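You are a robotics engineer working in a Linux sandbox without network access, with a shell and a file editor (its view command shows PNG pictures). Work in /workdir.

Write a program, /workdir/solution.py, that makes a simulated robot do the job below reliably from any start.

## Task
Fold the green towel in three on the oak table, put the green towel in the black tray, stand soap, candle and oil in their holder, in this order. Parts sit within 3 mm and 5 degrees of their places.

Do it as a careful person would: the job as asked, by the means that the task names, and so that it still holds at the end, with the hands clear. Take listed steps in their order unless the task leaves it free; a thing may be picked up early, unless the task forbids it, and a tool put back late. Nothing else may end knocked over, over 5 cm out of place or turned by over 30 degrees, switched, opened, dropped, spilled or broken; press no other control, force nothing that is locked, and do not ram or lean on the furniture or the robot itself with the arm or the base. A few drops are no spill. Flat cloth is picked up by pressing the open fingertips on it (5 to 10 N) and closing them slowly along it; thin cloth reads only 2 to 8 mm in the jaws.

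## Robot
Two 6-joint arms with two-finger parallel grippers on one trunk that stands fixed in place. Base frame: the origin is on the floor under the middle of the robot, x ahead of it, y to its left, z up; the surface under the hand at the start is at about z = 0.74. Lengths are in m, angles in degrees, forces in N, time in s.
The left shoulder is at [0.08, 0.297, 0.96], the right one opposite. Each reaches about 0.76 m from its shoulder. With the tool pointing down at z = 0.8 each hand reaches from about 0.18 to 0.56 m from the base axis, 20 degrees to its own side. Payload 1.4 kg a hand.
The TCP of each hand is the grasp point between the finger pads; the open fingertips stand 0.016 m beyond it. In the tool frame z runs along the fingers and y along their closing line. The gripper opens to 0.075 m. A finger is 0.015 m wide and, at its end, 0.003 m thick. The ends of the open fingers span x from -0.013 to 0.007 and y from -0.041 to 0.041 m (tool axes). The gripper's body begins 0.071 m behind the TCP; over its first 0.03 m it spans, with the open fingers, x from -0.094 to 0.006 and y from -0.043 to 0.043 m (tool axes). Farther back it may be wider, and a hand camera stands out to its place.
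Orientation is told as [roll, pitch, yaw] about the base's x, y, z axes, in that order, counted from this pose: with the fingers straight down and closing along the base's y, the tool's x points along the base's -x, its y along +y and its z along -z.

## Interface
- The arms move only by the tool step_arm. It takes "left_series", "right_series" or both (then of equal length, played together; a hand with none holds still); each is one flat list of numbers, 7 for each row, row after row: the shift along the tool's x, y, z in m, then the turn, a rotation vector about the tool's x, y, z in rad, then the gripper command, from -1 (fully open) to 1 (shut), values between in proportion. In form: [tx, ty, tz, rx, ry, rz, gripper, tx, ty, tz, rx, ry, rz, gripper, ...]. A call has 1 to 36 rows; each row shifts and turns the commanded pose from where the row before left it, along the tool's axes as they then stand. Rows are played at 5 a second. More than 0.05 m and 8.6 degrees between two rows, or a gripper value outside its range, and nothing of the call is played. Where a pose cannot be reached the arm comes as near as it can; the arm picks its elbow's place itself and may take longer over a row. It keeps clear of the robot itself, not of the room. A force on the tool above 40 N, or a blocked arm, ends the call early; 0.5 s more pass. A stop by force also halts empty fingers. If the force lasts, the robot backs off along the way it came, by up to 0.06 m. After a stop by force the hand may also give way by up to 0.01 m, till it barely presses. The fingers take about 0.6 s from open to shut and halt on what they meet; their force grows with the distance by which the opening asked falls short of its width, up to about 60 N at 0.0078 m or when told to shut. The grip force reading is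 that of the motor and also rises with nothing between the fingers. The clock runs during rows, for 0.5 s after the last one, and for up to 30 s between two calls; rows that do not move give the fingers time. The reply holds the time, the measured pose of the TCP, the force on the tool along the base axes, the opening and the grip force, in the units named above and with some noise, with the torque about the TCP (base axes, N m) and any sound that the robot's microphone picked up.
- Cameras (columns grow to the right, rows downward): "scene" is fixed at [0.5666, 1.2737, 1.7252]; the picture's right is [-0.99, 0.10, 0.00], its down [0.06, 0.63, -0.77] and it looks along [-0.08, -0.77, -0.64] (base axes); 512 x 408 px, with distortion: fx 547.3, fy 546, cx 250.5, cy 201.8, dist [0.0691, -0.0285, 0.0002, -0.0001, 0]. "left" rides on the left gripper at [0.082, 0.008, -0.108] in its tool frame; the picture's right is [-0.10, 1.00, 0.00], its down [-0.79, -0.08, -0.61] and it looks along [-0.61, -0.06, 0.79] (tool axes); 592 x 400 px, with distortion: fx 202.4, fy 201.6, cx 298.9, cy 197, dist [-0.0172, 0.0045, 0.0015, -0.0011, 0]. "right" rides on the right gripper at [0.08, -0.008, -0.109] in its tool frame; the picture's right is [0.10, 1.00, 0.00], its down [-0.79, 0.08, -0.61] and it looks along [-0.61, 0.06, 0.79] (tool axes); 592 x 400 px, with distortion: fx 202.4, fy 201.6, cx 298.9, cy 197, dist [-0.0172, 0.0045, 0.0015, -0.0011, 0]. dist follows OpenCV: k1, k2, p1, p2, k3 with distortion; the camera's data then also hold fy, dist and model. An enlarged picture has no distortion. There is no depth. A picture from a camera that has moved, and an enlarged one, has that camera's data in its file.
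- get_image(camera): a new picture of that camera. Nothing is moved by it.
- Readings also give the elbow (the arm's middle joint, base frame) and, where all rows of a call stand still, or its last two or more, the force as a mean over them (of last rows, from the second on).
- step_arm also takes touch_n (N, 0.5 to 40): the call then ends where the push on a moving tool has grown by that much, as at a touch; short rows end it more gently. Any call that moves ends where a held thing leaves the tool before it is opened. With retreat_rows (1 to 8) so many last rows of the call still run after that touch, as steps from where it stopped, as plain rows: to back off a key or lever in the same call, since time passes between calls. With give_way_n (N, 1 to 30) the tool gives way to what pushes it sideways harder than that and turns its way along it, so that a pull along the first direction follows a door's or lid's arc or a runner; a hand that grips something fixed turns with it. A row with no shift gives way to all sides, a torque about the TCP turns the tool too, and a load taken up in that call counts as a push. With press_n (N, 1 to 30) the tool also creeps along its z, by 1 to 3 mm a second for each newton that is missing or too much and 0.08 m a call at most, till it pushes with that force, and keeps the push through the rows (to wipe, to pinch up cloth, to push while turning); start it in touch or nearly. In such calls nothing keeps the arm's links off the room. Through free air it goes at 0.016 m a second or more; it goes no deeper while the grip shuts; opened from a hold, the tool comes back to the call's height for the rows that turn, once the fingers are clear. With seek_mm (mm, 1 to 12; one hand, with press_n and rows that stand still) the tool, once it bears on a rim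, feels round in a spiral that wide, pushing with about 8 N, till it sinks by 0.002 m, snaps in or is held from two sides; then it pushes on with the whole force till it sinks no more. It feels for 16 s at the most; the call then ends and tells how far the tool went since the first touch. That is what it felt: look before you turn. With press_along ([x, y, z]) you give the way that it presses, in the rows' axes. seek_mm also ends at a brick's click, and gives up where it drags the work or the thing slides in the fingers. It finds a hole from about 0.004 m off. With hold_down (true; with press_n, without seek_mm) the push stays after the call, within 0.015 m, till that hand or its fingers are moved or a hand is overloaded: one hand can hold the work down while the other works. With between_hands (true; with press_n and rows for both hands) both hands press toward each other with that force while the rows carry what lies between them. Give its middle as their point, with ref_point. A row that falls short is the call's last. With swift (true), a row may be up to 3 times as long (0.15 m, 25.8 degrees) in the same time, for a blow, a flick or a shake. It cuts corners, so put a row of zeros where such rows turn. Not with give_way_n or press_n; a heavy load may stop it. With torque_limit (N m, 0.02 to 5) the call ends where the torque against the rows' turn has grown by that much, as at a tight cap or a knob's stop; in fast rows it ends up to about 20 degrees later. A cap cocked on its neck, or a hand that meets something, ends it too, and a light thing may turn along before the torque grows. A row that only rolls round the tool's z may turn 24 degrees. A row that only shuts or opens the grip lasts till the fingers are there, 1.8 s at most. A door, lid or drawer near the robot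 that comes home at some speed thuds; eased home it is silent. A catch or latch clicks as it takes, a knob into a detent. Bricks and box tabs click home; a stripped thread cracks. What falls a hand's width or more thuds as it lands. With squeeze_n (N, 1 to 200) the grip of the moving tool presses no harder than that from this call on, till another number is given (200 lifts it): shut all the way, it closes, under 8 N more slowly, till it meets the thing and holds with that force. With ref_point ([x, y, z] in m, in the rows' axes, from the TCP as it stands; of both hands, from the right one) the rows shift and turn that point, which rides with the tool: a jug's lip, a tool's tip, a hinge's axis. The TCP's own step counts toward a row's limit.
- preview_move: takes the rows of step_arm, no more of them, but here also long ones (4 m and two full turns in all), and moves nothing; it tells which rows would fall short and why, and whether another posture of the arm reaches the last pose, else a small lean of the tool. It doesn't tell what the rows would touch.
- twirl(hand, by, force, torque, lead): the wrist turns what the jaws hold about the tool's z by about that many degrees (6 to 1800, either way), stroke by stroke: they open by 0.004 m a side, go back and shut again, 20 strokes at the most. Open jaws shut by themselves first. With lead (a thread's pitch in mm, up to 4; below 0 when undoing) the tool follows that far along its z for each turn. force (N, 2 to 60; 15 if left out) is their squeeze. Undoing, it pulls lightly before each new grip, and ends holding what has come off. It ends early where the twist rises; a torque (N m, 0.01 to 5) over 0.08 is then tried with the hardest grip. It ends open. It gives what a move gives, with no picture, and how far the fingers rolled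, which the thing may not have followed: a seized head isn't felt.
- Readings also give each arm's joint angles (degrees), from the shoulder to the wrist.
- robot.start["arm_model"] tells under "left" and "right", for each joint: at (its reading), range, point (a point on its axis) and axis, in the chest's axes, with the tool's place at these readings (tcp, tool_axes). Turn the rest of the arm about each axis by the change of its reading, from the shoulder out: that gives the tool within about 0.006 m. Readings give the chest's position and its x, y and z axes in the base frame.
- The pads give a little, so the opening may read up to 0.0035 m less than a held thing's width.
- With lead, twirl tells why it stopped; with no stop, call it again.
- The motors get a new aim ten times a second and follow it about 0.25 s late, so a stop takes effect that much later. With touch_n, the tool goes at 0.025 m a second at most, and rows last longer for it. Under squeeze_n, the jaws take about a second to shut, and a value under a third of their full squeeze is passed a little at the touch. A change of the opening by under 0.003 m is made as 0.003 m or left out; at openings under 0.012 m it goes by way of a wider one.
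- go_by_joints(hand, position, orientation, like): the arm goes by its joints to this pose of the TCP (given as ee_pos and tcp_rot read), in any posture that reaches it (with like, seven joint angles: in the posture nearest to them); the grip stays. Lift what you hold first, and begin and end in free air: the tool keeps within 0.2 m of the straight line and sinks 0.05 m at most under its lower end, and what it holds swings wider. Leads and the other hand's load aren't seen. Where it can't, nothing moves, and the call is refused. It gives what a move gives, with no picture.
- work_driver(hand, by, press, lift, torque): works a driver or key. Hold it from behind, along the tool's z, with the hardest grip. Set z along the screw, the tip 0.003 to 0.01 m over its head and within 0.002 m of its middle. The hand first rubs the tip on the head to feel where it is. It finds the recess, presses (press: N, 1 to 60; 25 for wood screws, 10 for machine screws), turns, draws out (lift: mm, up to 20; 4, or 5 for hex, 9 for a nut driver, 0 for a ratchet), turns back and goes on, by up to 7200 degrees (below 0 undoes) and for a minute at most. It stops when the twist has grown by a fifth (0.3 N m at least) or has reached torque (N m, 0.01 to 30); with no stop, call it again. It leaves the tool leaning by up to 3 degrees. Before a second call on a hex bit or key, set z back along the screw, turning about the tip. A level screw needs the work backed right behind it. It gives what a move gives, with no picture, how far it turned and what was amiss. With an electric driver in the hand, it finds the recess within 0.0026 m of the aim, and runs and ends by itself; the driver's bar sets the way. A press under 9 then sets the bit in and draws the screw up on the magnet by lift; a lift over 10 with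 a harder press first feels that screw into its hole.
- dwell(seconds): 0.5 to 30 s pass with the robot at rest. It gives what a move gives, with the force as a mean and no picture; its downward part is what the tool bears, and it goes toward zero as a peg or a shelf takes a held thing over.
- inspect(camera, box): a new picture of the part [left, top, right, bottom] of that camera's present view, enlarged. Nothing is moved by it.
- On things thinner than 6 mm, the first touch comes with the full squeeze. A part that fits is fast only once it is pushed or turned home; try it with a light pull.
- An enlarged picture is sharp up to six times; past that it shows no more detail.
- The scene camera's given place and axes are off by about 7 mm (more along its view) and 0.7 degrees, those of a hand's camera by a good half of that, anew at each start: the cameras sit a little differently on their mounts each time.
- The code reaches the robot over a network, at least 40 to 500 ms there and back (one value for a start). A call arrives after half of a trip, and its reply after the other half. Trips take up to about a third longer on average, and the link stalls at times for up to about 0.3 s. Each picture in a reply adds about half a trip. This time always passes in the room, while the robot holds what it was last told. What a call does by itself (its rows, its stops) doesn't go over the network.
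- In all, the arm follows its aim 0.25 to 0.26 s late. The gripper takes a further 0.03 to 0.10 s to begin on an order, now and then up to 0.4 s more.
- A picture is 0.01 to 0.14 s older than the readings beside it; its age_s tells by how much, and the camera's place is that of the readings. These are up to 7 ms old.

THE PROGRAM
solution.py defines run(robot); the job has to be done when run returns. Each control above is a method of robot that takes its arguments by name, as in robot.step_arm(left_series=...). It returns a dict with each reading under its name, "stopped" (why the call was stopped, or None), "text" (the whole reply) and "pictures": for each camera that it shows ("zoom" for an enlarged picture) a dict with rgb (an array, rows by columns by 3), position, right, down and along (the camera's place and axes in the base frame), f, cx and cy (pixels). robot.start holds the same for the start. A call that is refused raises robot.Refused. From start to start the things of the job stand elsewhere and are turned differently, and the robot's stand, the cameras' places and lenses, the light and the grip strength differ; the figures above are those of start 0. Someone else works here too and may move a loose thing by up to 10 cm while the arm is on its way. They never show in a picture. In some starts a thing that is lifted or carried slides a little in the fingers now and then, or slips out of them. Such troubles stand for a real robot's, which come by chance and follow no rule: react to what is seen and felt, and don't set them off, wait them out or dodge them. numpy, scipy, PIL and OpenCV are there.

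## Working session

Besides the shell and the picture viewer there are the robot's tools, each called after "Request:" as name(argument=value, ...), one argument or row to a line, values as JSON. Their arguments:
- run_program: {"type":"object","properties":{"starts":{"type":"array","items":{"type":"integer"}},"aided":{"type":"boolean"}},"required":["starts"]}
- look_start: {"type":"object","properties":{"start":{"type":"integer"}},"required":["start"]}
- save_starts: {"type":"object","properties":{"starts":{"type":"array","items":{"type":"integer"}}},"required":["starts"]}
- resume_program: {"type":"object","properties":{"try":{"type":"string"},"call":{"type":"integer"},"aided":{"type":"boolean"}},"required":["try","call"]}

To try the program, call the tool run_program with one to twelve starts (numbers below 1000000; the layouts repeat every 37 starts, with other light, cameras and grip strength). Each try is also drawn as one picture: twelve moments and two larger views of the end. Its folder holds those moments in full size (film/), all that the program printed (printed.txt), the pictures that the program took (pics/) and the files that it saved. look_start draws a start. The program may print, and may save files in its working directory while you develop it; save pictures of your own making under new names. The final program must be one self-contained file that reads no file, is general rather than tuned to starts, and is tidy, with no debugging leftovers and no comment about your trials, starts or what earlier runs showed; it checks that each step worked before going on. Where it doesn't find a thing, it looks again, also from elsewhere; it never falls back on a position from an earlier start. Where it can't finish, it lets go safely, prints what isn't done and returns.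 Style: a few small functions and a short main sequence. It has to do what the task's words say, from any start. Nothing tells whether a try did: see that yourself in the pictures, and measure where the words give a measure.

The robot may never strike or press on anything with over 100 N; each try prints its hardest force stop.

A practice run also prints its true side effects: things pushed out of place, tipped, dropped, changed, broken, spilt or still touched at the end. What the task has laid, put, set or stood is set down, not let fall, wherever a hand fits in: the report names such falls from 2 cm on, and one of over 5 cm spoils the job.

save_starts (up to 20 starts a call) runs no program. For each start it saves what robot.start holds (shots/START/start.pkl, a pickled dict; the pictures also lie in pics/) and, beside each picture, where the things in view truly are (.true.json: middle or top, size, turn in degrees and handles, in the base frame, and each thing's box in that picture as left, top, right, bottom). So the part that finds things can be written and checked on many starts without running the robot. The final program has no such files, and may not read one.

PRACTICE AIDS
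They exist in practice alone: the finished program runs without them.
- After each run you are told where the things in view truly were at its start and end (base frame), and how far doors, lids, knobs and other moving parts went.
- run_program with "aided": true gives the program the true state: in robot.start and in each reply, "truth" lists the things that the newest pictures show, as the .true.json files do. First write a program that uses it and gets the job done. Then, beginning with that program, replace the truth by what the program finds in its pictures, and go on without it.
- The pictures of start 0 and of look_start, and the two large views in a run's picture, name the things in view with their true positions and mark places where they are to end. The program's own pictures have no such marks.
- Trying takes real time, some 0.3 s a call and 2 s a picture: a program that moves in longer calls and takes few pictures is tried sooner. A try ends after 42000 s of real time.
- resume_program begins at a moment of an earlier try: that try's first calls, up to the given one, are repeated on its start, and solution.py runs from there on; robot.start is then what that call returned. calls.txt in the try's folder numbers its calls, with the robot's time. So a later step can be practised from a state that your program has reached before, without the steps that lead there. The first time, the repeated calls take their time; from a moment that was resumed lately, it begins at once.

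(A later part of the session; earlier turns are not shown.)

```bash
cd /workdir; cat dev/p5_towel.py dev/p6_lane.py
```

```text
# ---------------------------------------------------------------- seeing cloth

WIDTH, PANEL = 0.296, 0.165
GRAIN = 0.002
Tip = namedtuple("Tip", "point inward bluntness bulk")


def disc(radius):
    line = np.arange(-int(radius), int(radius) + 1)
    return (np.hypot(*np.meshgrid(line, line)) <= radius).astype(np.uint8)


def edge_frame(left, right):
    """The upright pose midway between two points whose y points to the left one."""
    return upright((left + right) / 2, azimuth(left - right) - np.pi / 2)


class Plan:
    """The towel seen from above: the part of the table that some view shows covered by it, and none shows bare."""

    def __init__(self, cell, views, middle, half, height=0.004):
        self.views = views #D
        self.grid = plan_grid(pose(at(middle, TABLE + height)), half, GRAIN)
        green, cream, self.wood, black = np.zeros((4, *self.grid.shape[:2]), bool)
        for view in views:
            pixels = view.pixels(self.grid)
            shown = view.shows(pixels, 1)
            items = [view.cover(cell.things[name].points, 0.004 * view.scale(cell.things[name].middle)) for name in ITEMS]
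            clear = shown & (sample(hidden_by_robot(cell, view) | np.any(items, 0), pixels) < 0.5)
            for seen, colour, where in ((green, "towel", shown), (cream, "hem", clear), (self.wood, "bare", clear), (black, "black", clear)):
                seen |= where & (sample(view.mask(colour) & ((colour == "towel") | ~view.mask("towel")), pixels) > 0.5)
        bare = self.wood | black & (outside(cell.tray.T, TRAY_SIZE, self.grid) < 0.01)
        self.unseen = ~(green | cream | bare)
        green &= outside(cell.table.T, TABLE_SIZE, self.grid) < 0.005
        cream &= (outside(cell.holder.T, HOLDER_SIZE, self.grid) > 0.005) & (cv2.dilate(green.astype(np.uint8), disc(11)) > 0)
        cloth = cv2.morphologyEx(((green | cream) & ~bare).astype(np.uint8), cv2.MORPH_CLOSE, disc(2))
        loops = cv2.findContours(cv2.morphologyEx(cloth, cv2.MORPH_OPEN, disc(1)), cv2.RETR_EXTERNAL, cv2.CHAIN_APPROX_NONE)[0]
        self.loop = max(loops, key=cv2.contourArea)[:, 0] if loops else np.zeros((1, 2), np.int32)
        self.mask = cv2.fillPoly(0 * cloth, [self.loop], 1) > 0
        self.cream = cream & self.mask
        self.area = self.mask.sum() * GRAIN ** 2
        self.outline = self.grid[tuple(self.loop.T[::-1])]

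    def cell_of(self, point):
        return (np.asarray(point) - self.grid[0, 0])[..., :2] / GRAIN

    def along_outline(self, image, kernel):
        return cv2.filter2D(image.astype(np.float32), -1, kernel)[tuple(self.loop.T[::-1])]

    @cached_property
    def tips(self):
        """The points of the outline that stick out, the sharpest first."""
        small, large = (disc(radius / GRAIN) / disc(radius / GRAIN).sum() for radius in (0.03, 0.08))
        offsets = np.meshgrid(*[np.arange(len(small)) - len(small) // 2] * 2)
        share, dx, dy = (self.along_outline(self.mask | self.unseen, small * weight) for weight in (1, *offsets))
        bulk, tips = self.along_outline(self.mask, large), []
        for i in np.argsort(share):
            if share[i] < 0.42 and all(norm(self.outline[i] - tip.point) > 0.04 for tip in tips):
                tips.append(Tip(self.outline[i], unit([dx[i], dy[i], 0]), float(share[i]), float(bulk[i])))
        return tips

    def corner_near(self, point, inward, within):
        """The tip that best fits a place and a direction into the cloth; None if there is none."""
        tips = [tip for tip in self.tips if norm((tip.point - point)[:2]) < within and tip.inward @ unit(inward) > 0.4]
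        return min(tips, key=lambda tip: norm((tip.point - point)[:2]) / within + 4 * tip.bluntness, default=None)

    def edge_near(self, place):
        """The pose (x into the cloth) and length of the longest straight piece of outline about where a pose is."""
        knots = cv2.approxPolyDP(self.loop, 1.5, True)[:, 0]
        knots = [int(np.argmin(np.abs(self.loop - knot).sum(1))) for knot in knots]
        choices = [(0.0, place, 0.0)]
        for i, j in permutations(knots, 2):
            piece = np.roll(self.outline, -i, 0)[:(j - i) % len(self.outline) + 1][::-1]
            length, half = norm(piece[0] - piece[-1]), len(piece) // 2
            if 0.05 < length < WIDTH + 0.03:
                frame = edge_frame(piece[:half].mean(0), piece[half:].mean(0))
                bend = np.ptp(piece @ frame[:3, 0])
                if frame[:3, 0] @ place[:3, 0] > 0.85 and bend < 0.025:
                    choices.append((length - 2 * bend - max(norm((frame - place)[:2, 3]) - 0.06, 0), frame, length))
        return max(choices, key=lambda entry: entry[0])[1:]

    def stripe_near(self, place):
        """The pose of the towel's middle stripe, if it lies straight along the y of a pose and near it; else None."""
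        points = apply(inverse(place), self.grid[self.cream])
        points = points[(np.abs(points[:, :2]) < [0.09, 0.12]).all(1)]
        line = [0, np.median(points[:, 0]) if len(points) else 0]
        for within in (0.035, 0.02, 0.012):
            u, v = points[np.abs(points[:, 0] - np.polyval(line, points[:, 1])) < within, :2].T
            if len(u) < 100 or np.ptp(v) < 0.16:
                return None
            line = np.polyfit(v, u, 1)
        return place @ upright([line[1], 0, 0.004], -np.arctan(line[0]))

    def chord(self, point, way):
        """The ends of the stretch of cloth along a line through a point, first the one that lies along way."""
        line = point + np.outer(np.arange(0.25, -0.25, -GRAIN), way)
        labels = ndimage.label(sample(self.mask, self.cell_of(line)) > 0.5)[0]
        own = labels[len(line) // 2]
        return line[labels == own][[0, -1]] if own else np.array([point, point])

    @cached_property
    def box(self):
        """Pose and size of the smallest rectangle round the towel, its long side along x."""
        middle, size, angle = cv2.minAreaRect(self.outline[:, :2].astype(np.float32))
        return upright(at(middle, TABLE), rad(angle + 90 * (size[0] < size[1]))), np.array([max(size), min(size)])


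def plan_round(cell, middle, hand_views, height=0.004):
    overview = cell.scene.zoom(cell.scene.look(), at(middle, TABLE) + ring(0.3, 0))
    return Plan(cell, [overview] + hand_views, middle, 0.3, height)


def find_towel(cell):
    """Search the table for the towel, and look at it from two sides."""
    park(*cell.arms)
    for view, _ in chain([(cell.scene.look(),) * 2], hand_views(cell, cell.table.middle)):
        plan = Plan(cell, [view], cell.table.T[:3, 3], 0.7)
        if plan.area > 0.005:
            middle = plan.box[0][:3, 3]
            park(*cell.arms)
            return plan_round(cell, middle, [look_down(cell.right if middle[1] < 0.2 else cell.left, middle)])
    raise Failed("the towel is not to be seen")


def stand_by(cell, arms, distance=0.06):
    """Take hands to their sides of the lane, from where they look down on it."""
    yaw, goals = azimuth(cell.lane[:3, 0]), {}
    for arm in arms:
        point = apply(cell.lane, [distance, 0.17 * arm.side, 0.16])
        twist = np.clip(yaw - arm.side * np.pi / 2 - arm.bearing(point), -1.8, 1.8)
        goals[arm] = arm.leaning(point, arm.bearing(point) + twist)
    travel(goals, rest=1)


def look_over(cell, distance):
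    """Look at the lane from both sides, so far along it."""
    stand_by(cell, cell.arms, min(max(distance, 0.02), 0.16))
    return plan_round(cell, apply(cell.lane, [distance, 0, 0]), [arm.look() for arm in cell.arms])


# ---------------------------------------------------------------- handling cloth

def yaw_of(T):
    """How far a tool is turned about its own axis, counted as if it pointed straight down."""
    axis = np.cross(T[:3, 2], -UP)
    return azimuth(-turn(unit(axis) * np.arccos(np.clip(-T[2, 2], -1, 1))) @ T[:3, 0])


def tipped_apart(poses):
    """The poses of both hands, tipped away from each other about their fingertips till the arms are clear."""
    def tipped(arm, T, rotation):
        U = pose(apply(T, TIP * UP), turn(arm.side * rotation) @ T[:3, :3]) @ pose(-TIP * UP)
        return U if arm.reaches(U, 3) else T

    best = poses
    for angle, axis in product(rad(range(0, 45, 3)), rad((180, 135, 90))):
        best = max(best, {arm: tipped(arm, T, angle * heading(axis)) for arm, T in poses.items()}, key=gap_between)
        if gap_between(best) > 2 * ELBOW_ROOM:
            break
    return best


def stations_along(arm, route, yaw):
    """Poses that lead the fingertips through some points while the hand turns to a yaw and leans as it must."""
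    route = [arm.tip] + list(route)
    points = np.vstack([np.linspace(a, b, 7)[1:] for a, b in zip(route, route[1:])])
    start = wrap(yaw_of(arm.T) - arm.bearing(arm.tip))
    end = start if yaw is None else wrap(yaw - arm.bearing(points[-1]))
    twists = np.clip(np.interp(np.arange(len(points)), [-1, min(11, len(points) - 1)], [start, end]), -1.85, 1.85)
    poses = [arm.leaning(point, arm.bearing(point) + twist) for point, twist in zip(points, twists)]
    if any(T is None for T in poses):
        raise Failed(f"the {arm.name} hand cannot reach along its way")
    return poses


def carry(routes, yaws=None, step=0.035, rest=0):
    """Lead the fingertips of one hand, or of both in step, through lists of points."""
    paths = {arm: stations_along(arm, route, (yaws or {}).get(arm)) for arm, route in routes.items()}
    if len(paths) == 2:
        pairs = [tipped_apart(dict(zip(paths, poses))) for poses in zip(*paths.values())]
        paths = {arm: [pair[arm] for pair in pairs] for arm in paths}
    move(paths, step=step, rest=rest)


def pinch_pose(cell, arm, point, yaw, leeway, like=None):
    """A pose with both fingertips level on a point, turned about as asked or like another pose; None if there is none."""
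    obstacles, choices = cell.obstacles(), []
    for twist, flip, tilt in product(range(-leeway, leeway + 1, 15), (0, np.pi), range(-32, 41, 4)):
        T = pose(point, tool(yaw + flip + rad(twist), rad(tilt))) @ pose([0.003 - np.clip(tilt, -8, 8) / 1200, 0, -TIP])
        effort = 2 * abs(joints_for(arm.shoulder, T)[0][5]) if like is None else 40 * norm(turn_between(T, like))
        choices.append((abs(tilt) + abs(twist) / 2 + effort, T))
    return next((T for _, T in sorted(choices, key=lambda entry: entry[0]) if arm.allows(T, 6)
                 and arm.allows(shifted(T, 0.04 * UP), 3) and clearance(T, 0.056, obstacles) > 0.008), None)


def holds_cloth(arm):
    return arm.opening == 0 and arm.width > 0.0006


def pinch(poses, opening, force=7):
    """Press the open fingertips on the cloth and close them slowly along it; returns whether cloth comes up."""
    for arm in poses:
        arm.opening = opening
    move({arm: [shifted(T, 0.025 * UP), shifted(T, 0.007 * UP)] for arm, T in poses.items()}, step=0.015, rest=1)
    if press(poses, force, [opening] * 5 + list(np.linspace(opening, 0, 10)[1:]) + [0, 0]):
        press(poses, force, [*np.arange(min(arm.width for arm in poses), 0, -0.005), 0, 0])
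    play({arm: [(shifted(arm.read, rise * UP), 0) for rise in (0, 0.008, 0.016, 0.02, 0.02)] for arm in poses})
    return all(arm.width > 0.0017 for arm in poses)


def let_go(*arms, opening=0.055):
    set_jaws(arms, opening, 7)
    move({arm: [T, arm.eased(arm.raised(T, CLEAR))] for arm in arms for T in [shifted(arm.T, 0.02 * UP)]})


def tip_pose(cell, arm, tip, twist, leeway, inset=0.036, like=None):
    point = tip.point + inset * (1 + 0.27 * abs(twist)) * heading(azimuth(tip.inward) - twist / 5)
    return pinch_pose(cell, arm, point, azimuth(tip.inward) + twist, leeway, like)


def pinch_tip(cell, arm, tip, twist, leeway):
    """Look closely at a tip of the towel, and pinch up a ridge turned by about twist from its middle line; returns by how much."""
    def aim(inset, like):
        for more in (0, 15, 30, 45):
            T = tip_pose(cell, arm, tip, twist, leeway + more, inset, like)
            if T is not None:
                return T
        raise Failed("a corner of the towel is out of reach")

    T = aim(0.036, None)
    for attempt, (inset, opening) in enumerate(((0.034, 0.046), (0.039, 0.051), (0.045, 0.056))):
        arm.opening, above = opening, arm.raised(T, TABLE + 0.095)
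        move({arm: [above] if attempt else way_to(arm, above)}, rest=1)
        plan = Plan(cell, [arm.look()], tip.point, 0.1)
        show_plan(cell, plan, 'close', [tip.point]) #D
        tip = plan.corner_near(tip.point, tip.inward, 0.04) or tip
        T = aim(inset, T)
        caught = pinch({arm: T}, opening)
        log('P', arm.name[0], attempt, round(1000 * arm.width, 1), 't', round(np.degrees(np.arccos(-T[2, 2]))), 'w', round(np.degrees(wrap(yaw_of(T) - azimuth(tip.inward), np.pi))), grips(cell)) #D
        if caught:
            return yaw_of(T) - azimuth(tip.inward)
        set_jaws([arm], opening)
    raise Failed("the towel cannot be pinched")


def stretch(cell, most):
    """Draw the hands apart till the cloth holds them back, then ease the pull; returns the span between them."""
    def part(by):
        move({arm: [shifted(arm.T, arm.side * by / 2 * way)] for arm in cell.arms}, rest=1)
        return norm(cell.left.tip - cell.right.tip)

    way, span, lag = unit(cell.left.tip - cell.right.tip), norm(cell.left.tip - cell.right.tip), 0
    while lag < 0.028 and span < most:
        before, span = span, part(0.02)
        lag += before + 0.02 - span
    part(-max(lag, 0.001))
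    log('S', round(1000 * span), grips(cell)) #D
    if not all(holds_cloth(arm) for arm in cell.arms):
        raise Failed("the towel slipped out of the fingers")
    return span


# ---------------------------------------------------------------- opening the towel

DRAW_OUT = [[0.3, 0, 0.2], [0.43, 0, 0.22]]
FLAPS = [[-0.21, 0, 0.34], [-0.26, 0, 0.27], [-0.16, 0, 0.19], [-0.06, 0, 0.09], [0, 0, 0.035]]


def best_tip(cell, arm, tips, flaw, leeway):
    """The tip with the least flaw among those that a hand can pinch."""
    for tip in sorted(tips, key=flaw):
        if tip_pose(cell, arm, tip, 0, leeway) is not None:
            return tip
    raise Failed("no corner of the towel is within reach")


def slide(cell, start, goal):
    """Press two fingertips on the towel and push it across the table."""
    arm = nearest_arm(cell, start)
    near = min(0.64 - norm((start - arm.shoulder)[:2]), 0) * heading(arm.bearing(start))
    path = [arm.leaning(at(point + near, TABLE + 0.04), arm.bearing(start)) for point in np.linspace(start, goal, 6)]
    if any(T is None for T in path):
        raise Failed("the towel is out of reach")
    park(arm.other)
    arm.opening = 0.05
    travel({arm: path[0]}, rest=1)
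    press([arm], 5, [0.05] * 8)
    sunk = (arm.tip[2] - TABLE - 0.04) * UP
    log('SLIDE', arm.name, start[:2], goal[:2], round(arm.tip[2] - TABLE, 3)) #D
    play(rows_along({arm: [shifted(T, sunk) for T in path]}, 0.012, 1), press_n=5)
    move({arm: [arm.raised(arm.T, CLEAR)]})


def heap_place(cell):
    place = apply(cell.lane, [0.06, np.clip(0.06 - cell.lane[1, 3], -0.04, 0.09), 0])
    return place - np.clip(norm((place - cell.left.shoulder)[:2]) - 0.46, 0, 0.09) * heading(cell.left.bearing(place))


def put_down(cell):
    """Lay what still hangs from the hands down in the lane, and open both."""
    holders = [arm for arm in cell.arms if holds_cloth(arm)]
    try:
        if len(holders) == 2:
            let_go(cell.left)
        if holders and holders[-1].tip[2] > TABLE + 0.07:
            arm, place = holders[-1], heap_place(cell)
            set_jaws([arm.other], WIDEST)
            park(arm.other)
            carry({arm: [at(arm.tip, TABLE + 0.35), *(place + [[0, 0, 0.45], [0, 0, 0.2], [0.05, 0.12 * arm.side, 0.04]])]})
    finally:
        set_jaws(cell.arms, WIDEST)


def take_from_tray(cell, point):
    arm = cell.right
    T = pinch_pose(cell, arm, point + 0.02 * UP, arm.bearing(point), 90)
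    if T is None:
        raise Failed("the towel is out of reach")
    travel({arm: arm.raised(T, CLEAR)})
    pinch({arm: T}, 0.055)
    move({arm: [arm.raised(arm.T, CLEAR)]})
    put_down(cell)


def fetch_heap(cell):
    """Bring the towel to where both hands reach it well; returns its plan."""
    goal, plan = heap_place(cell), find_towel(cell)
    for _ in range(3):
        points = plan.grid[plan.mask]
        middle = at(points[np.argmin(np.linalg.norm(points - points.mean(0), axis=1))], TABLE)
        if outside(cell.tray.T, TRAY_SIZE, middle) < 0.03:
            take_from_tray(cell, middle)
        elif norm(middle - goal) > max(0.045, 1.3 * plan.area):
            slide(cell, middle, goal)
        else:
            break
        plan = find_towel(cell)
    return plan


def draw_out(cell):
    """Draw the heap out by a tip at its far right; returns the far corner that trails behind, and the hand's twist to the cloth."""
    arm, plan = cell.right, fetch_heap(cell)
    tip = best_tip(cell, arm, plan.tips, lambda tip: tip.bulk + 0.2 * tip.bluntness + tip.point @ [-1.2, 1.2, 0], 90)
    end = at(plan.outline[np.argmax(np.linalg.norm(plan.outline - tip.point, axis=1))], TABLE)
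    show_plan(cell, plan, 'heap', [tip.point]) #D
    twist = pinch_tip(cell, arm, tip, 0, 90)
    away = upright(end, np.clip(azimuth(tip.point - end), -rad(100), -rad(65)))
    carry({arm: [arm.tip + 0.06 * UP, *apply(away, DRAW_OUT)]}, {arm: azimuth(-away[:3, 0]) + twist}, step=0.025)
    plan = plan_round(cell, apply(away, [0.12, 0, 0]), [look_down(cell.left, apply(away, [0.1, 0.04, 0]), 0.25)])
    tip = min(plan.tips, key=lambda tip: tip.point @ away[:3, :2] @ [1, -1.4] + 0.2 * tip.bluntness)
    show_plan(cell, plan, 'trail', [tip.point]); log('END', tip.point[:2].round(2), round(np.degrees(azimuth(tip.inward))), round(tip.bluntness, 2), corner_error(cell, tip.point)) #D
    return tip, twist


def lay_flap(cell, twists):
    """Stretch the towel between the hands and lay it down trailing toward the robot; returns where its left corner is due."""
    def both(points):
        return {cell.left: points, cell.right: points - span * end[:3, 1] + 0.03 * UP}

    end = upright(apply(cell.lane, [0.25, np.clip(0.07 - cell.lane[1, 3], -0.07, 0.05), 0]), azimuth(cell.lane[:3, 0]) / 2 + rad(14))
    end = shifted(end, min(0.64 - norm((end[:3, 3] - cell.left.shoulder)[:2]), 0) * heading(cell.left.bearing(end[:3, 3])))
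    end = shifted(end, -max(apply(inverse(cell.right.wall) @ end, [0, -0.42, 0])[0] + 0.1, 0) * cell.right.wall[:3, 0])
    way, span = apply(end, FLAPS), norm(cell.left.tip - cell.right.tip) - 0.01
    yaws = {arm: azimuth(-arm.side * end[:3, 1]) + twist for arm, twist in zip(cell.arms, twists)}
    carry({arm: [arm.tip + 0.1 * UP, *route] for arm, route in both(way[:1]).items()}, yaws, rest=2)
    span = stretch(cell, 0.52) - 0.02
    corners(cell, 'diag', way[0] + [0.05, -0.2, -0.1], 0.36) #D
    carry(both(way), yaws, step=0.025)
    return end @ pose([-0.24, -0.03, 0])


def flap_tip(cell, arm, place):
    """The corner that lies about where it is due, as a free hand sees it."""
    views = []
    for shift in ([0, 0, 0], [-0.02, 0.08, 0]):
        views.append(look_down(arm, apply(place, shift), 0.22))
        plan = plan_round(cell, apply(place, [0.1, -0.1, 0]), views)
        tip = plan.corner_near(place[:3, 3], place[:3, 0] - 0.6 * place[:3, 1], 0.14)
        show_plan(cell, plan, 'flaps', [tip.point] if tip else []) #D
        if tip is not None:
            return tip
        views.append(arm.other.look())
    raise Failed("no second corner of the towel lies open")


def take_short_edge(cell):
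    """Open the crumpled towel till the hands hold both ends of a short edge, pinched from the same face."""
    left, right = cell.arms
    tip, twist = draw_out(cell)
    place = lay_flap(cell, (pinch_tip(cell, left, tip, -rad(45), 15) - rad(45), twist))
    d = np.sort(np.linalg.norm(corners(cell) - left.tip, axis=1)); log('FLAP', d[1].round(3)) #D
    let_go(right)
    pinch_tip(cell, right, flap_tip(cell, right, place), rad(45), 30)


# ---------------------------------------------------------------- where to fold

def patch(lane, near, far, right=-WIDTH / 2, left=WIDTH / 2):
    """Pose and size of a rectangle in a lane."""
    return lane @ pose([(near + far) / 2, (left + right) / 2, 0]), (far - near, left - right)


def side_lean(arm, frame):
    """How far a hand leans to its own side when both hold an edge: the more, the farther it has to reach across."""
    return rad(np.interp(arm.side * apply(inverse(frame), arm.shoulder)[1], (0.34, 0.54), (8, 32)))


def intrusion(cell, lane, points):
    """How far points lie within the room that the towel and the hands need; below zero outside of it."""
    return -outside(*patch(lane, -0.15, 0.34, -0.5, WIDTH / 2 + 0.09 + 0.15 * side_lean(cell.left, lane)), points)


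def lane_cost(cell, lane):
    """How poorly a lane suits: for want of room or reach, or for the items that stand in it."""
    place, size = patch(lane, -0.04, 0.28)
    corners = apply(place, rectangle(size))
    rim = -outside(cell.table.T, TABLE_SIZE, corners).max()
    if rim < 0.02 or corners[:, 0].min() < 0.255:
        return np.inf
    room = [outside(place, size, thing.skin).min() for thing in (cell.tray, cell.holder)]
    reach = max(norm((apply(lane, [0.15, arm.side * 0.125, 0]) - arm.shoulder)[:2]) for arm in cell.arms)
    items, yaw = sum(intrusion(cell, lane, item.middle) > 0 for item in cell.items), azimuth(lane[:3, 0])
    wants = [0.06 - rim, 0.29 - corners[:, 0].min(), 0.04 - room[0], 0.06 - room[1], reach - 0.48, reach - 0.57]
    return (np.maximum(wants, 0) / 0.02) ** 2 @ [1.5, 0.7, 2, 1.5, 0.2, 3] + 0.5 * items + 4 * abs(yaw) + 12 * yaw ** 2


def choose_lane(cell):
    """Where to fold: the middle of the near side of the folded towel, with x pointing away from the robot."""
    lanes = [upright([x, y, TABLE], rad(yaw)) for x, y, yaw in product(
        np.arange(0.28, 0.46, 0.01), np.arange(-0.33, 0.25, 0.01), range(-25, 26, 5))]
    return min(lanes, key=lambda lane: lane_cost(cell, lane))
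```

```bash
cd /workdir; cat dev/p7_fold.py dev/p3_calib.py; cat dev/x20*.py; cat dev/build.sh dev/final.sh
```

```text
# ---------------------------------------------------------------- folding

PEG_OPENING, PEG_INSET, TRAY_LEAN = 0.046, 0.025, 52

# Ways of the fingertips, as pairs of distance along the lane or the tray, and height.
UP_OPEN = [(0.1, 0.32), (0.16, 0.5)]
HELD_END_OPEN = [(0.21, 0.465), (0.25, 0.41), (0.32, 0.33), (0.24, 0.22), (0.07, 0.06), (0.025, 0.03), (0.005, 0.018)]
UP_DOUBLED = [(0.11, 0.12), (0.05, 0.25), (0.01, 0.36)]
FIRST_LAYER = [(0.01, 0.335), (0.09, 0.297), (0.14, 0.26), (0.23, 0.19)]
UPPER_LAYERS = [(0.2, 0.155), (0.15, 0.145), (0.095, 0.125), (0.05, 0.083), (0.027, 0.045), (0.022, 0.024)]
UP_FOLDED = [(0.03, 0.12), (0.1, 0.23), (0.13, 0.31)]
INTO_TRAY = [(0.18, 0.3), (0.18, 0.255), (0.11, 0.225), (0.02, 0.155), (-0.072, 0.075), (-0.107, 0.03)]


def lead(holds, base, way, step=0.025, rest=0, lean=0):
    """Carry what the hands hold along the x axis of a pose; they pitch about the held edge, to lean or as the reach asks."""
    def pitched(frame, pitch):
        return {arm: frame @ pose(0, turn([0, -rad(pitch), 0])) @ hold for arm, hold in holds.items()}

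    def station(frame, wanted):
        choices = (pitched(frame, pitch) for pitch in sorted(range(0, 100, 3), key=lambda pitch: abs(pitch - wanted)))
        return max(choices, key=lambda poses: min(8 if arm.reaches(T) else min(arm.slack(T), 7) for arm, T in poses.items()))

    now = np.mean([arm.T @ inverse(hold) for arm, hold in holds.items()], axis=0)
    frames = [upright(now[:3, 3], azimuth(now[:3, 1]) - np.pi / 2)] + [base @ pose([u, 0, h]) for u, h in way]
    frames = [blend(a, b, share) for a, b in zip(frames, frames[1:])
              for share in np.linspace(0, 1, 2 + int(norm((a - b)[:3, 3]) / 0.02))[1:]]
    stations = [station(frame, wanted) for frame, wanted in zip(frames, np.linspace(0, lean, len(frames)))]
    move({arm: [poses[arm] for poses in stations] for arm in holds}, step=step, rest=rest)
    if not all(holds_cloth(arm) for arm in holds):
        raise Failed("the towel slipped out of the fingers")


def peg_poses(cell, points, turned=()):
    """Poses that close both hands across the line between two points, leaning apart till the arms are clear."""
    frame, obstacles = edge_frame(*points), cell.obstacles()
    for more in rad(range(0, 33, 4)):
        poses = {}
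        for twist, (arm, point) in product((0, 10, -10, 20, -20, 30, -30, -40), zip(cell.arms, points)):
            inward = azimuth(frame[:3, 0]) - arm.side * rad(90 - twist)
            axes = tool(inward + np.pi * (arm in turned), min(side_lean(arm, frame) + more, rad(36)), inward)
            T = pose(point, axes) @ pose([-0.004, 0, -TIP])
            if arm not in poses and arm.reaches(T, 4 + 4 * (arm in turned)) and clearance(T, 0.056, obstacles) > 0.005:
                poses[arm] = T
        if len(poses) == 2 and gap_between(poses) > ELBOW_ROOM + 0.005:
            return poses
    raise Failed("the towel's edge is out of reach")


def holds_of(poses):
    """The poses of both hands in the frame of the line between their fingertips."""
    bar = edge_frame(*(apply(poses[arm], TIP * UP) for arm in sorted(poses, key=lambda arm: -arm.side)))
    return {arm: inverse(bar) @ T for arm, T in poses.items()}


def widened(holds, by):
    return {arm: shifted(hold, [0, arm.side * by / 2, 0]) for arm, hold in holds.items()}


def peg(cell, points):
    """Pinch up a ridge between two points with both hands; returns their holds, or None if one comes up empty."""
    poses = peg_poses(cell, points)
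    for arm in cell.arms:
        arm.opening = PEG_OPENING
    move({arm: [arm.raised(poses[arm], CLEAR), shifted(poses[arm], 0.04 * UP)] for arm in cell.arms})
    caught = pinch(poses, PEG_OPENING)
    log('PEG', [round(1000 * a.width, 1) for a in cell.arms], round(norm(points[0] - points[1]), 3), 'tilt', [round(np.degrees(np.arccos(-T[2, 2]))) for T in poses.values()], grips(cell)) #D
    if caught:
        return widened(holds_of(poses), 0.006)
    let_go(*cell.arms)
    return None


def line_up(cell):
    """Bring two held corners side by side over the lane, drawn apart; returns the hands' holds."""
    def ends(distance, height):
        return apply(cell.lane, [[distance, span / 2, height], [distance, -span / 2, height]])

    turned = [arm for arm in cell.arms if heading(yaw_of(arm.T)) @ (arm.other.tip - arm.tip) < 0]
    span = max(stretch(cell, 0.2), 0.16)
    carry({arm: [arm.tip + 0.07 * UP, end] for arm, end in zip(cell.arms, ends(0.1, 0.16))},
          {arm: azimuth(cell.lane[:3, 0]) + arm.side * rad(90 if arm in turned else -90) for arm in cell.arms}, step=0.03)
    span = stretch(cell, WIDTH - 0.03) - 0.008
    return holds_of(peg_poses(cell, ends(*HELD_END_OPEN[-1]), turned))


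def spread_out(cell):
    """Hang the towel from a short edge, and lay it along the lane so that its near half lies flat."""
    take_short_edge(cell)
    holds = line_up(cell)
    lead(holds, cell.lane, UP_OPEN, 0.035, rest=4)
    corners(cell, 'hang', apply(cell.lane, [0.16, 0, 0.24]), 0.4); log('HANG', in_lane(cell)) #D
    lead(holds, cell.lane, HELD_END_OPEN)
    let_go(*cell.arms)


def peg_third(cell):
    """Pinch the towel at both sides, a third of its length from the near end; returns the hands' holds."""
    for _ in range(3):
        plan = look_over(cell, 0.12)
        stripe = plan.stripe_near(cell.lane @ pose([0.22, 0, 0]))
        show_plan(cell, plan, 'open') #D
        if stripe is None:
            raise Failed("the towel does not lie open")
        outer, inner = (plan.chord(apply(stripe, [-back, 0, 0]), stripe[:3, 1]) for back in (0.17, 0.099))
        log('STRIPE', (inverse(cell.lane) @ stripe)[:2, 3], round(np.degrees(azimuth(stripe[:3, 0]))), apply(inverse(stripe), np.r_[outer, inner])[:, 1], in_lane(cell)) #D
        if abs(norm(inner[0] - inner[1]) - WIDTH) > 0.02 or np.abs((outer - inner) @ stripe[:3, 1]).max() > 0.025:
            raise Failed("the towel does not lie flat")
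        holds = peg(cell, inner - np.outer([1, -1], stripe[:3, 1]) * PEG_INSET)
        if holds:
            return holds
    raise Failed("the towel cannot be pinched")


def lay_first_layer(cell, holds):
    """Hang the towel up doubled, and lay the lower half of its long part down; returns the pose of its end."""
    place = cell.lane @ pose([0.045, 0, 0])
    for skew in (0.1, 0.15, 0.2):
        lead(holds, cell.lane, UP_DOUBLED, 0.035, rest=5)
        corners(cell, 'hang2', apply(cell.lane, [0.05, 0, 0.2]), 0.3); log('HANG', in_lane(cell)) #D
        lead(holds, cell.lane, FIRST_LAYER, rest=1)
        plan = plan_round(cell, place[:3, 3], [arm.look() for arm in cell.arms])
        edge, length = plan.edge_near(place)
        show_plan(cell, plan, 'first', [edge[:3, 3]]); log('FIRST', round(length, 3), (inverse(cell.lane) @ edge)[:2, 3], in_lane(cell)) #D
        if abs(length - WIDTH) < 0.03 and norm(turn_between(edge, place)) < skew and norm((edge - place)[:3, 3]) < 0.06:
            return upright(at(edge[:3, 3], TABLE), azimuth(edge[:3, 0]))
    raise Failed("the towel's end does not lie down flat")


def is_folded(plan, leeway=0.03):
    size = plan.box[1]
    return np.abs(size - [WIDTH + 0.005, PANEL + 0.003]).max() < leeway and plan.area > (1 - 5 * leeway) * size.prod()


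def fold_towel(cell):
    """Fold the towel in three, with one end inside and the other below; returns its pose."""
    spread_out(cell)
    save_state(cell, 'open') #D
    holds = peg_third(cell)
    lead(holds, lay_first_layer(cell, holds), UPPER_LAYERS, 0.02, lean=30)
    let_go(*cell.arms, opening=0.04)
    plan = look_over(cell, 0.11)
    show_plan(cell, plan, 'pack'); corners(cell, 'packside', plan.box[0][:3, 3], 0.25); log('PACK', plan.box[1], round(plan.area / plan.box[1].prod(), 2), pack_truth(cell)) #D
    if not is_folded(plan):
        raise Failed("the towel does not lie folded in three")
    return plan.box[0]


def tray_frame(cell):
    """The tray's pose with x along it, away from the robot."""
    return cell.tray.T @ upright(0, np.pi * (cell.tray.T[0, 0] < 0))


def pushing_pose(arm, touch, least):
    """A pose with the fingertips level along the y axis of another, leaning outward by at least some degrees; None out of reach."""
    yaw = arm.bearing(touch[:3, 3]) + wrap(azimuth(touch[:3, 0]) - arm.bearing(touch[:3, 3]), np.pi)
    poses = (pose(at(touch[:3, 3], TABLE + 0.011), tool(yaw, tilt)) @ pose(-TIP * UP) for tilt in rad(range(least, 48, 2)))
    return next(filter(arm.reaches, poses), None)


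def shove(cell, thing, goal, inside=False):
    """Slide a flat thing to a pose with the open fingertips, set against its side or inside its rim."""
    arm, sign = nearest_arm(cell, thing.middle), 1 if inside else -1
    way = upright(thing.middle, azimuth((goal - thing.T)[:3, 3]))
    rails = (apply(way, [[sign * u, side * WIDEST / 2, 0] for u in np.arange(0, 0.25, 0.002)]) for side in (1, -1))
    touch = edge_frame(*(rail[np.argmax(outside(thing.T, thing.size, rail) > -0.006 * sign)] for rail in rails))
    ends = shifted(touch, -0.022 * way[:3, 0]), goal @ inverse(thing.T) @ touch
    path = [pushing_pose(arm, blend(*ends, share), 40 * bool(thing.load)) for share in np.linspace(0, 1, 8)]
    path = [T for T in path if T is not None]
    if len(path) < 6 or min(clearance(T, WIDEST, cell.obstacles(thing, *thing.load)) for T in path) < 0.005:
        raise Failed(f"there is no room to push the {thing.name}")
    arm.opening = WIDEST
    travel({arm: shifted(path[0], 0.03 * UP)})
    settle(arm, path[0], 0.002)
    handshot(arm, 'shove') #D
    move({arm: path}, step=0.008, rest=2)
    handshot(arm, 'shove'); log('SHOVE', thing.name, (goal - thing.T)[:2, 3], [round(np.degrees(np.arccos(-T[2, 2]))) for T in path], round(np.degrees(yaw_of(path[0])))) #D
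    back = shifted(arm.T, -0.012 * way[:3, 0])
    move({arm: [back, shifted(back, 0.04 * UP)]}, step=0.015)
    thing.T = goal


def draw_tray_out(cell):
    """Find the tray; where it stands too near for the hand to reach over it, slide it out along its length."""
    survey(cell, [cell.tray])
    reach = norm((cell.tray.middle - cell.right.shoulder)[:2])
    if reach < 0.27:
        cell.homes.setdefault(cell.tray, cell.tray.T)
        shove(cell, cell.tray, shifted(cell.tray.T, (0.31 - reach) * tray_frame(cell)[:3, 0]), inside=True)
        survey(cell, [cell.tray])
        log('DRAWN', true_error(cell, cell.tray), cell.tray.middle) #D


def scoop_pose(cell, end):
    """The pose that gathers all layers at an end of the folded towel, with one finger on the table beside it."""
    spot = end @ pose([0.022, 0, 0.01])
    T = pinch_pose(cell, cell.right, spot[:3, 3], azimuth(spot[:3, 1]), 0)
    return None if T is None else spot @ pose(0, turn([0, -rad(7), 0])) @ inverse(spot) @ T


def lift_folded(cell, T):
    """Lift the folded towel by the end that suits the wrist; returns the hand's axes, seen from that end."""
    def effort(end):
        grip = scoop_pose(cell, end)
        return np.inf if grip is None else abs(wrap(yaw_of(grip) - azimuth(-end[:3, 0])) + ahead) + np.arccos(-grip[2, 2])

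    arm = cell.right
    ahead = azimuth(tray_frame(cell)[:3, 0]) - arm.bearing(cell.tray.middle)
    end = min((T @ upright(0, half) @ pose([-WIDTH / 2, 0, 0]) for half in (0, np.pi)), key=effort)
    grip = scoop_pose(cell, end)
    if grip is None:
        raise Failed("the folded towel is out of reach")
    arm.opening = 0.07
    travel({arm: arm.raised(grip, TABLE + 0.095)}, rest=1)
    plan = Plan(cell, [arm.look()], end[:3, 3], 0.15)
    gap = (plan.chord(apply(end, [0.04, 0, 0]), end[:3, 0])[1] - end[:3, 3]) @ end[:3, 0]
    show_plan(cell, plan, 'scoop', [end[:3, 3]]); log('GAP', round(gap, 3)) #D
    if abs(gap) > 0.02 or outside(T, (WIDTH, PANEL), plan.outline).max() > 0.045:
        raise Failed("the folded towel is not where it was")
    if not pinch({arm: shifted(grip, gap * end[:3, 0])}, 0.07, 9):
        raise Failed("the folded towel cannot be pinched")
    log('END', round(1000 * arm.width, 1), 'left' if end[1, 0] < 0 else 'right'); handshot(arm, 'end') #D
    carry({arm: [apply(end, [u, 0, h]) for u, h in UP_FOLDED]}, {arm: yaw_of(grip)}, step=0.02)
    return inverse(end @ upright(0, np.pi))[:3, :3] @ grip[:3, :3]


def over_tray(cell, u, h, axes):
    """A pose over the tray's middle line that leans along it with the held edge level, or the most like that within reach."""
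    arm, tray = cell.right, tray_frame(cell)
    changes = sorted(product(range(-50, 51, 5), range(-50, 51, 5), range(0, 11)), key=lambda change: norm(np.multiply(change, [1, 2.5, 15])))
    for tilt, swing, short in changes:
        T = tray @ upright([u - short / 100, 0, h], rad(swing)) @ pose(0, turn([0, -rad(TRAY_LEAN + tilt), 0]) @ axes) @ pose(-TIP * UP)
        if arm.reaches(T, 5) and clearance(T, 0.04, cell.tray.skin) > 0.008 and lowest_point(T) > TABLE - 0.005:
            log('OVER', u, h, TRAY_LEAN + tilt, swing, short) #D
            return T
    raise Failed("the tray is out of reach")


def tray_has_moved(cell):
    """Look whether the tray still stands where it stood; if not, find it anew."""
    before, view = cell.tray.T, cell.scene.look()
    close = cell.scene.zoom(view, surroundings(cell.tray, 0.12))
    close.hidden = hidden_by_robot(cell, close) | close.mask("towel")
    share = sharpen(cell.tray, close)
    log('TRAYFIT', round(share, 2), (cell.tray.T - before)[:2, 3]) #D
    if share < 0.5 and spot(cell, cell.tray, close):
        share = sharpen(cell.tray, close)
    if share < 0.5 or norm((cell.tray.T - before)[:3, 3]) < 0.012:
        cell.tray.T = before
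    return cell.tray.T is not before


def lay_in_tray(cell, axes):
    """Let the hanging towel trail in over the tray's far rim, and set it down along the tray with its open side up."""
    arm = cell.right
    for _ in range(3):
        path = [over_tray(cell, u, h, axes) for u, h in INTO_TRAY]
        move({arm: [arm.raised(T, TABLE + 0.27) for T in arm.arc(path[0])[:-1]] + path[:1]}, step=0.025, rest=2)
        if not tray_has_moved(cell):
            break
    corners(cell, 'over', arm.tip - 0.13 * UP, 0.3) #D
    move({arm: path[1:]}, step=0.02)
    let_go(arm, opening=0.045)


def lies_in_tray(cell):
    """Whether the towel is seen folded, with the tray all round it."""
    middle = cell.tray.middle
    plan = plan_round(cell, middle, [look_down(cell.right, middle - 0.06 * heading(cell.right.bearing(middle)))], 0.02)
    overhang = np.mean(outside(cell.tray.T, TRAY_SIZE, plan.grid[plan.mask]) > 0.005)
    show_plan(cell, plan, 'tray'); corners(cell, 'side', cell.tray.middle, 0.25); log('TRAY', plan.box[1], round(plan.area / plan.box[1].prod(), 2), round(overhang, 3), pack_truth(cell), in_tray(cell)) #D
    return is_folded(plan, 0.047) and overhang < 0.01


# ---------------------------------------------------------------- calibration

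FINGERTIPS = np.array([[0.004, -0.0397, TIP], [0.004, 0.0397, TIP]])


def colour_blot(thing, view):
    """Middle of the patch of a thing's colour near where it is expected, if that shows whole; else None."""
    expected, area = thing.blot(view)
    spoilt = ndimage.binary_dilation(view.hidden, border_value=1)
    for pixels in blobs(view.mask(thing.name), max(0.5 * area, 25)):
        middle, size = hull_middle(pixels)
        if norm(middle - expected) < 0.05 * view.scale(thing.middle) + 0.12 * view.f[0] and 0.6 < size / area < 1.4:
            return None if spoilt[tuple(pixels.astype(int).T[::-1])].any() else middle
    return None


def adjust(views, things, errors_in, trust=1.0):
    """Fit the calibration of the views' cameras and the things' places so that errors_in(view) gets small."""
    sources = list(dict.fromkeys(view.source for view in views))
    places = [thing.T for thing in things]
    leeway = np.concatenate([source.leeway for source in sources] + [[0.03, 0.03, 0.2]] * len(things))

    def errors(x, chosen=views):
        values = x * leeway
        for source in sources:
            source.errors, values = np.split(values, [len(source.leeway)])
        for thing, T, (dx, dy, yaw) in zip(things, places, values.reshape(-1, 3)):
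            thing.T = T @ upright([dx, dy, 0], yaw)
        for view in chosen:
            view.T = view.source.camera_pose(view)
        return np.concatenate([errors_in(view) for view in chosen])

    x = np.concatenate([source.errors / source.leeway for source in sources] + [np.zeros(3 * len(things))])
    for softness in (8, 3, 1, 1):
        now = errors(x)
        slopes = np.column_stack([(errors(x + 0.01 * step) - now) / 0.01 for step in np.eye(len(x))])
        change = np.zeros(len(x))
        for _ in range(6):
            weighed = trust * slopes.T / (1 + ((now + slopes @ change) / softness) ** 2)
            change = np.linalg.solve(weighed @ slopes + np.eye(len(x)), -weighed @ now - x)
        x += change
    return errors(x)


def fingertip_pixels(views):
    """Where the two open fingertips show in a hand's camera: the ends of what stays dark in all its views."""
    found = []
    for expected in views[0].pixels(apply(views[0].hand, FINGERTIPS)):
        window = expected + np.stack(np.meshgrid(*[np.arange(-16, 16.1, 0.25)] * 2), -1)
        light = np.percentile([sample(view.rgb[..., 0], window) for view in views], 80, axis=0)
        finger = blobs(light <= np.percentile(light, [5, 70]).mean(), 1)[0]
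        found.append(expected - 16 + finger[finger[:, 1] < finger[:, 1].min() + 6].mean(0) / 4)
    return np.array(found)


def calibrate(sightings, tours, things):
    """Calibrate arms and cameras from views of resting things: by patches of colour first, then by edges."""
    marks, views = [things["soap"], things["candle"]], list(chain(sightings.values(), *tours))
    blots = {view: [(thing, colour_blot(thing, view)) for thing in marks] for view in views}
    tips = {tour[0]: fingertip_pixels(tour) for tour in tours}

    def tip_errors(view):
        return (view.pixels(apply(view.source.hand_pose(view), FINGERTIPS)) - tips[view]).ravel() if view in tips else []

    def blot_errors(view):
        return np.r_[tip_errors(view), np.ravel([(thing.blot(view)[0] - middle) / (0.003 * view.f[0])
                                                 for thing, middle in blots[view] if middle is not None])]

    def edge_errors(view):
        return np.concatenate([np.tile(tip_errors(view), 10)] + [
            ((view.pixels(apply(thing.T, points)) - found) * normals).sum(1)[strength > 0.9]
            / (0.002 * view.f[0] + 0.1 * reach * view.scale(thing.middle))
            for thing, points, found, normals, strength in matches[view]])

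    flat = {thing: view.pixels(thing.T[:3, 3]) for thing, view in sightings.items()}
    adjust(views, marks, blot_errors)
    for reach, newcomer in ((0.03, things["tray"]), (0.012, None), (0.009, things["holder"]), (0.005, None)):
        if newcomer:
            newcomer.T = pose(sightings[newcomer].on_plane(flat[newcomer]), newcomer.T[:3, :3])
            marks.append(newcomer)
        matches = {view: [(thing, *edge_matches(thing, view, reach)) for thing in marks] for view in views}
        errors = adjust(views, marks, edge_errors, trust=0.1)
    return float(np.median(np.abs(errors)))


def in_clear_view(arm, T, points):
    """Which points the hand's camera would see beyond the fingers in a tool pose."""
    local = apply(inverse(T @ arm.mount), points)
    x, y = (local[:, :2] / np.maximum(local[:, 2:], 1e-3)).T
    return (np.abs(x) < 1.25) & (y > -0.85) & (y < -0.2 + 0.45 * np.maximum(np.abs(x) - 0.3, 0))


def looking_at(point, place, yaw):
    """The tool pose at a place from which the hand's camera has a point in its clear view."""
    axes = tool(yaw)
    for _ in range(3):
        now, wanted = axes @ unit([-0.2, 0, 1]), unit(point - place - axes @ CAMERA_PLACE)
        axes = turn(np.cross(now, wanted)) @ axes
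    return pose(place, axes)


def roomy(arm, T, table):
    """Whether a hand that looks about in this pose keeps well away from all things, the robot and the wall."""
    hand = arm.balls(T)[10:]
    return (arm.reaches(T) and (hand[:, 2] - hand[:, 3]).min() > 0.87 and arm.side * T[1, 3] > -0.15
            and apply(inverse(table.T), hand[:, :3])[:, 0].max() < 0.26)


def tour_poses(arm, things, count=10):
    """Widely differing poses over the table from which the hand's camera sees many of the marks."""
    random, choices = np.random.default_rng(0), []
    marks = np.array([things[name].middle for name in ("soap", "candle", "holder", "tray")])
    for _ in range(2500):
        place = random.uniform([0.22, -0.15, 0.91], [0.62, 0.5, 1.12]) * [1, arm.side, 1]
        T = looking_at(random.dirichlet([0.7] * 4) @ marks, place, arm.bearing(place) + random.uniform(-1.9, 1.9))
        seen = in_clear_view(arm, T, marks)
        if T[2, 2] < -0.4 and seen[:2].any() and roomy(arm, T, things["table"]):
            choices.append((min(seen.sum(), 3), joints_for(arm.shoulder, T)[0]))
    if len(choices) < count:
        raise Failed(f"the {arm.name} hand's camera cannot see enough of the things")
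    choices = [q for _, q in sorted(choices, key=lambda entry: -entry[0])[:max(100, len(choices) // 2)]]
    scaled = np.array(choices) * [1.5, 1, 1, 1, 1.5, 0.7]
    chosen, order = [0], [joints_for(arm.shoulder, arm.T)[0]]
    while len(chosen) < count:
        chosen.append(int(np.linalg.norm(scaled[:, None] - scaled[chosen], axis=-1).min(1).argmax()))
    while chosen:
        order.append(choices[chosen.pop(int(np.argmin([np.abs(choices[i] - order[-1]).max() for i in chosen])))])
    return [pose_for(arm.shoulder, q) for q in order[1:]]
def experiment(robot):
    cell = quick_cell(robot)
    if persist(cell, clear_lane, 4) and persist(cell, do_towel, 6):
        save_state(cell, 'towel')
        while len(cell.seated) < 3 and persist(cell, do_item, 5): pass
    save_state(cell, 'filled'); persist(cell, put_back, 3)
    park(*cell.arms); cell.scene.look()
    log('RESULT', [true_in_holder(cell, cell.things[n]) for n in ITEMS], pack_truth(cell), in_tray(cell))
#!/bin/bash
cd /workdir; cat dev/p[0-9]_*.py dev/dbg.py dev/$1.py > solution.py; python -m py_compile solution.py
python /workdir/dev/undef.py
#!/bin/bash
cd /workdir; cat dev/p[0-9]_*.py | grep -v ' #D$' > solution.py; python -m py_compile solution.py
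python /workdir/dev/undef.py; python -m pyflakes solution.py 2>/dev/null; wc solution.py
```

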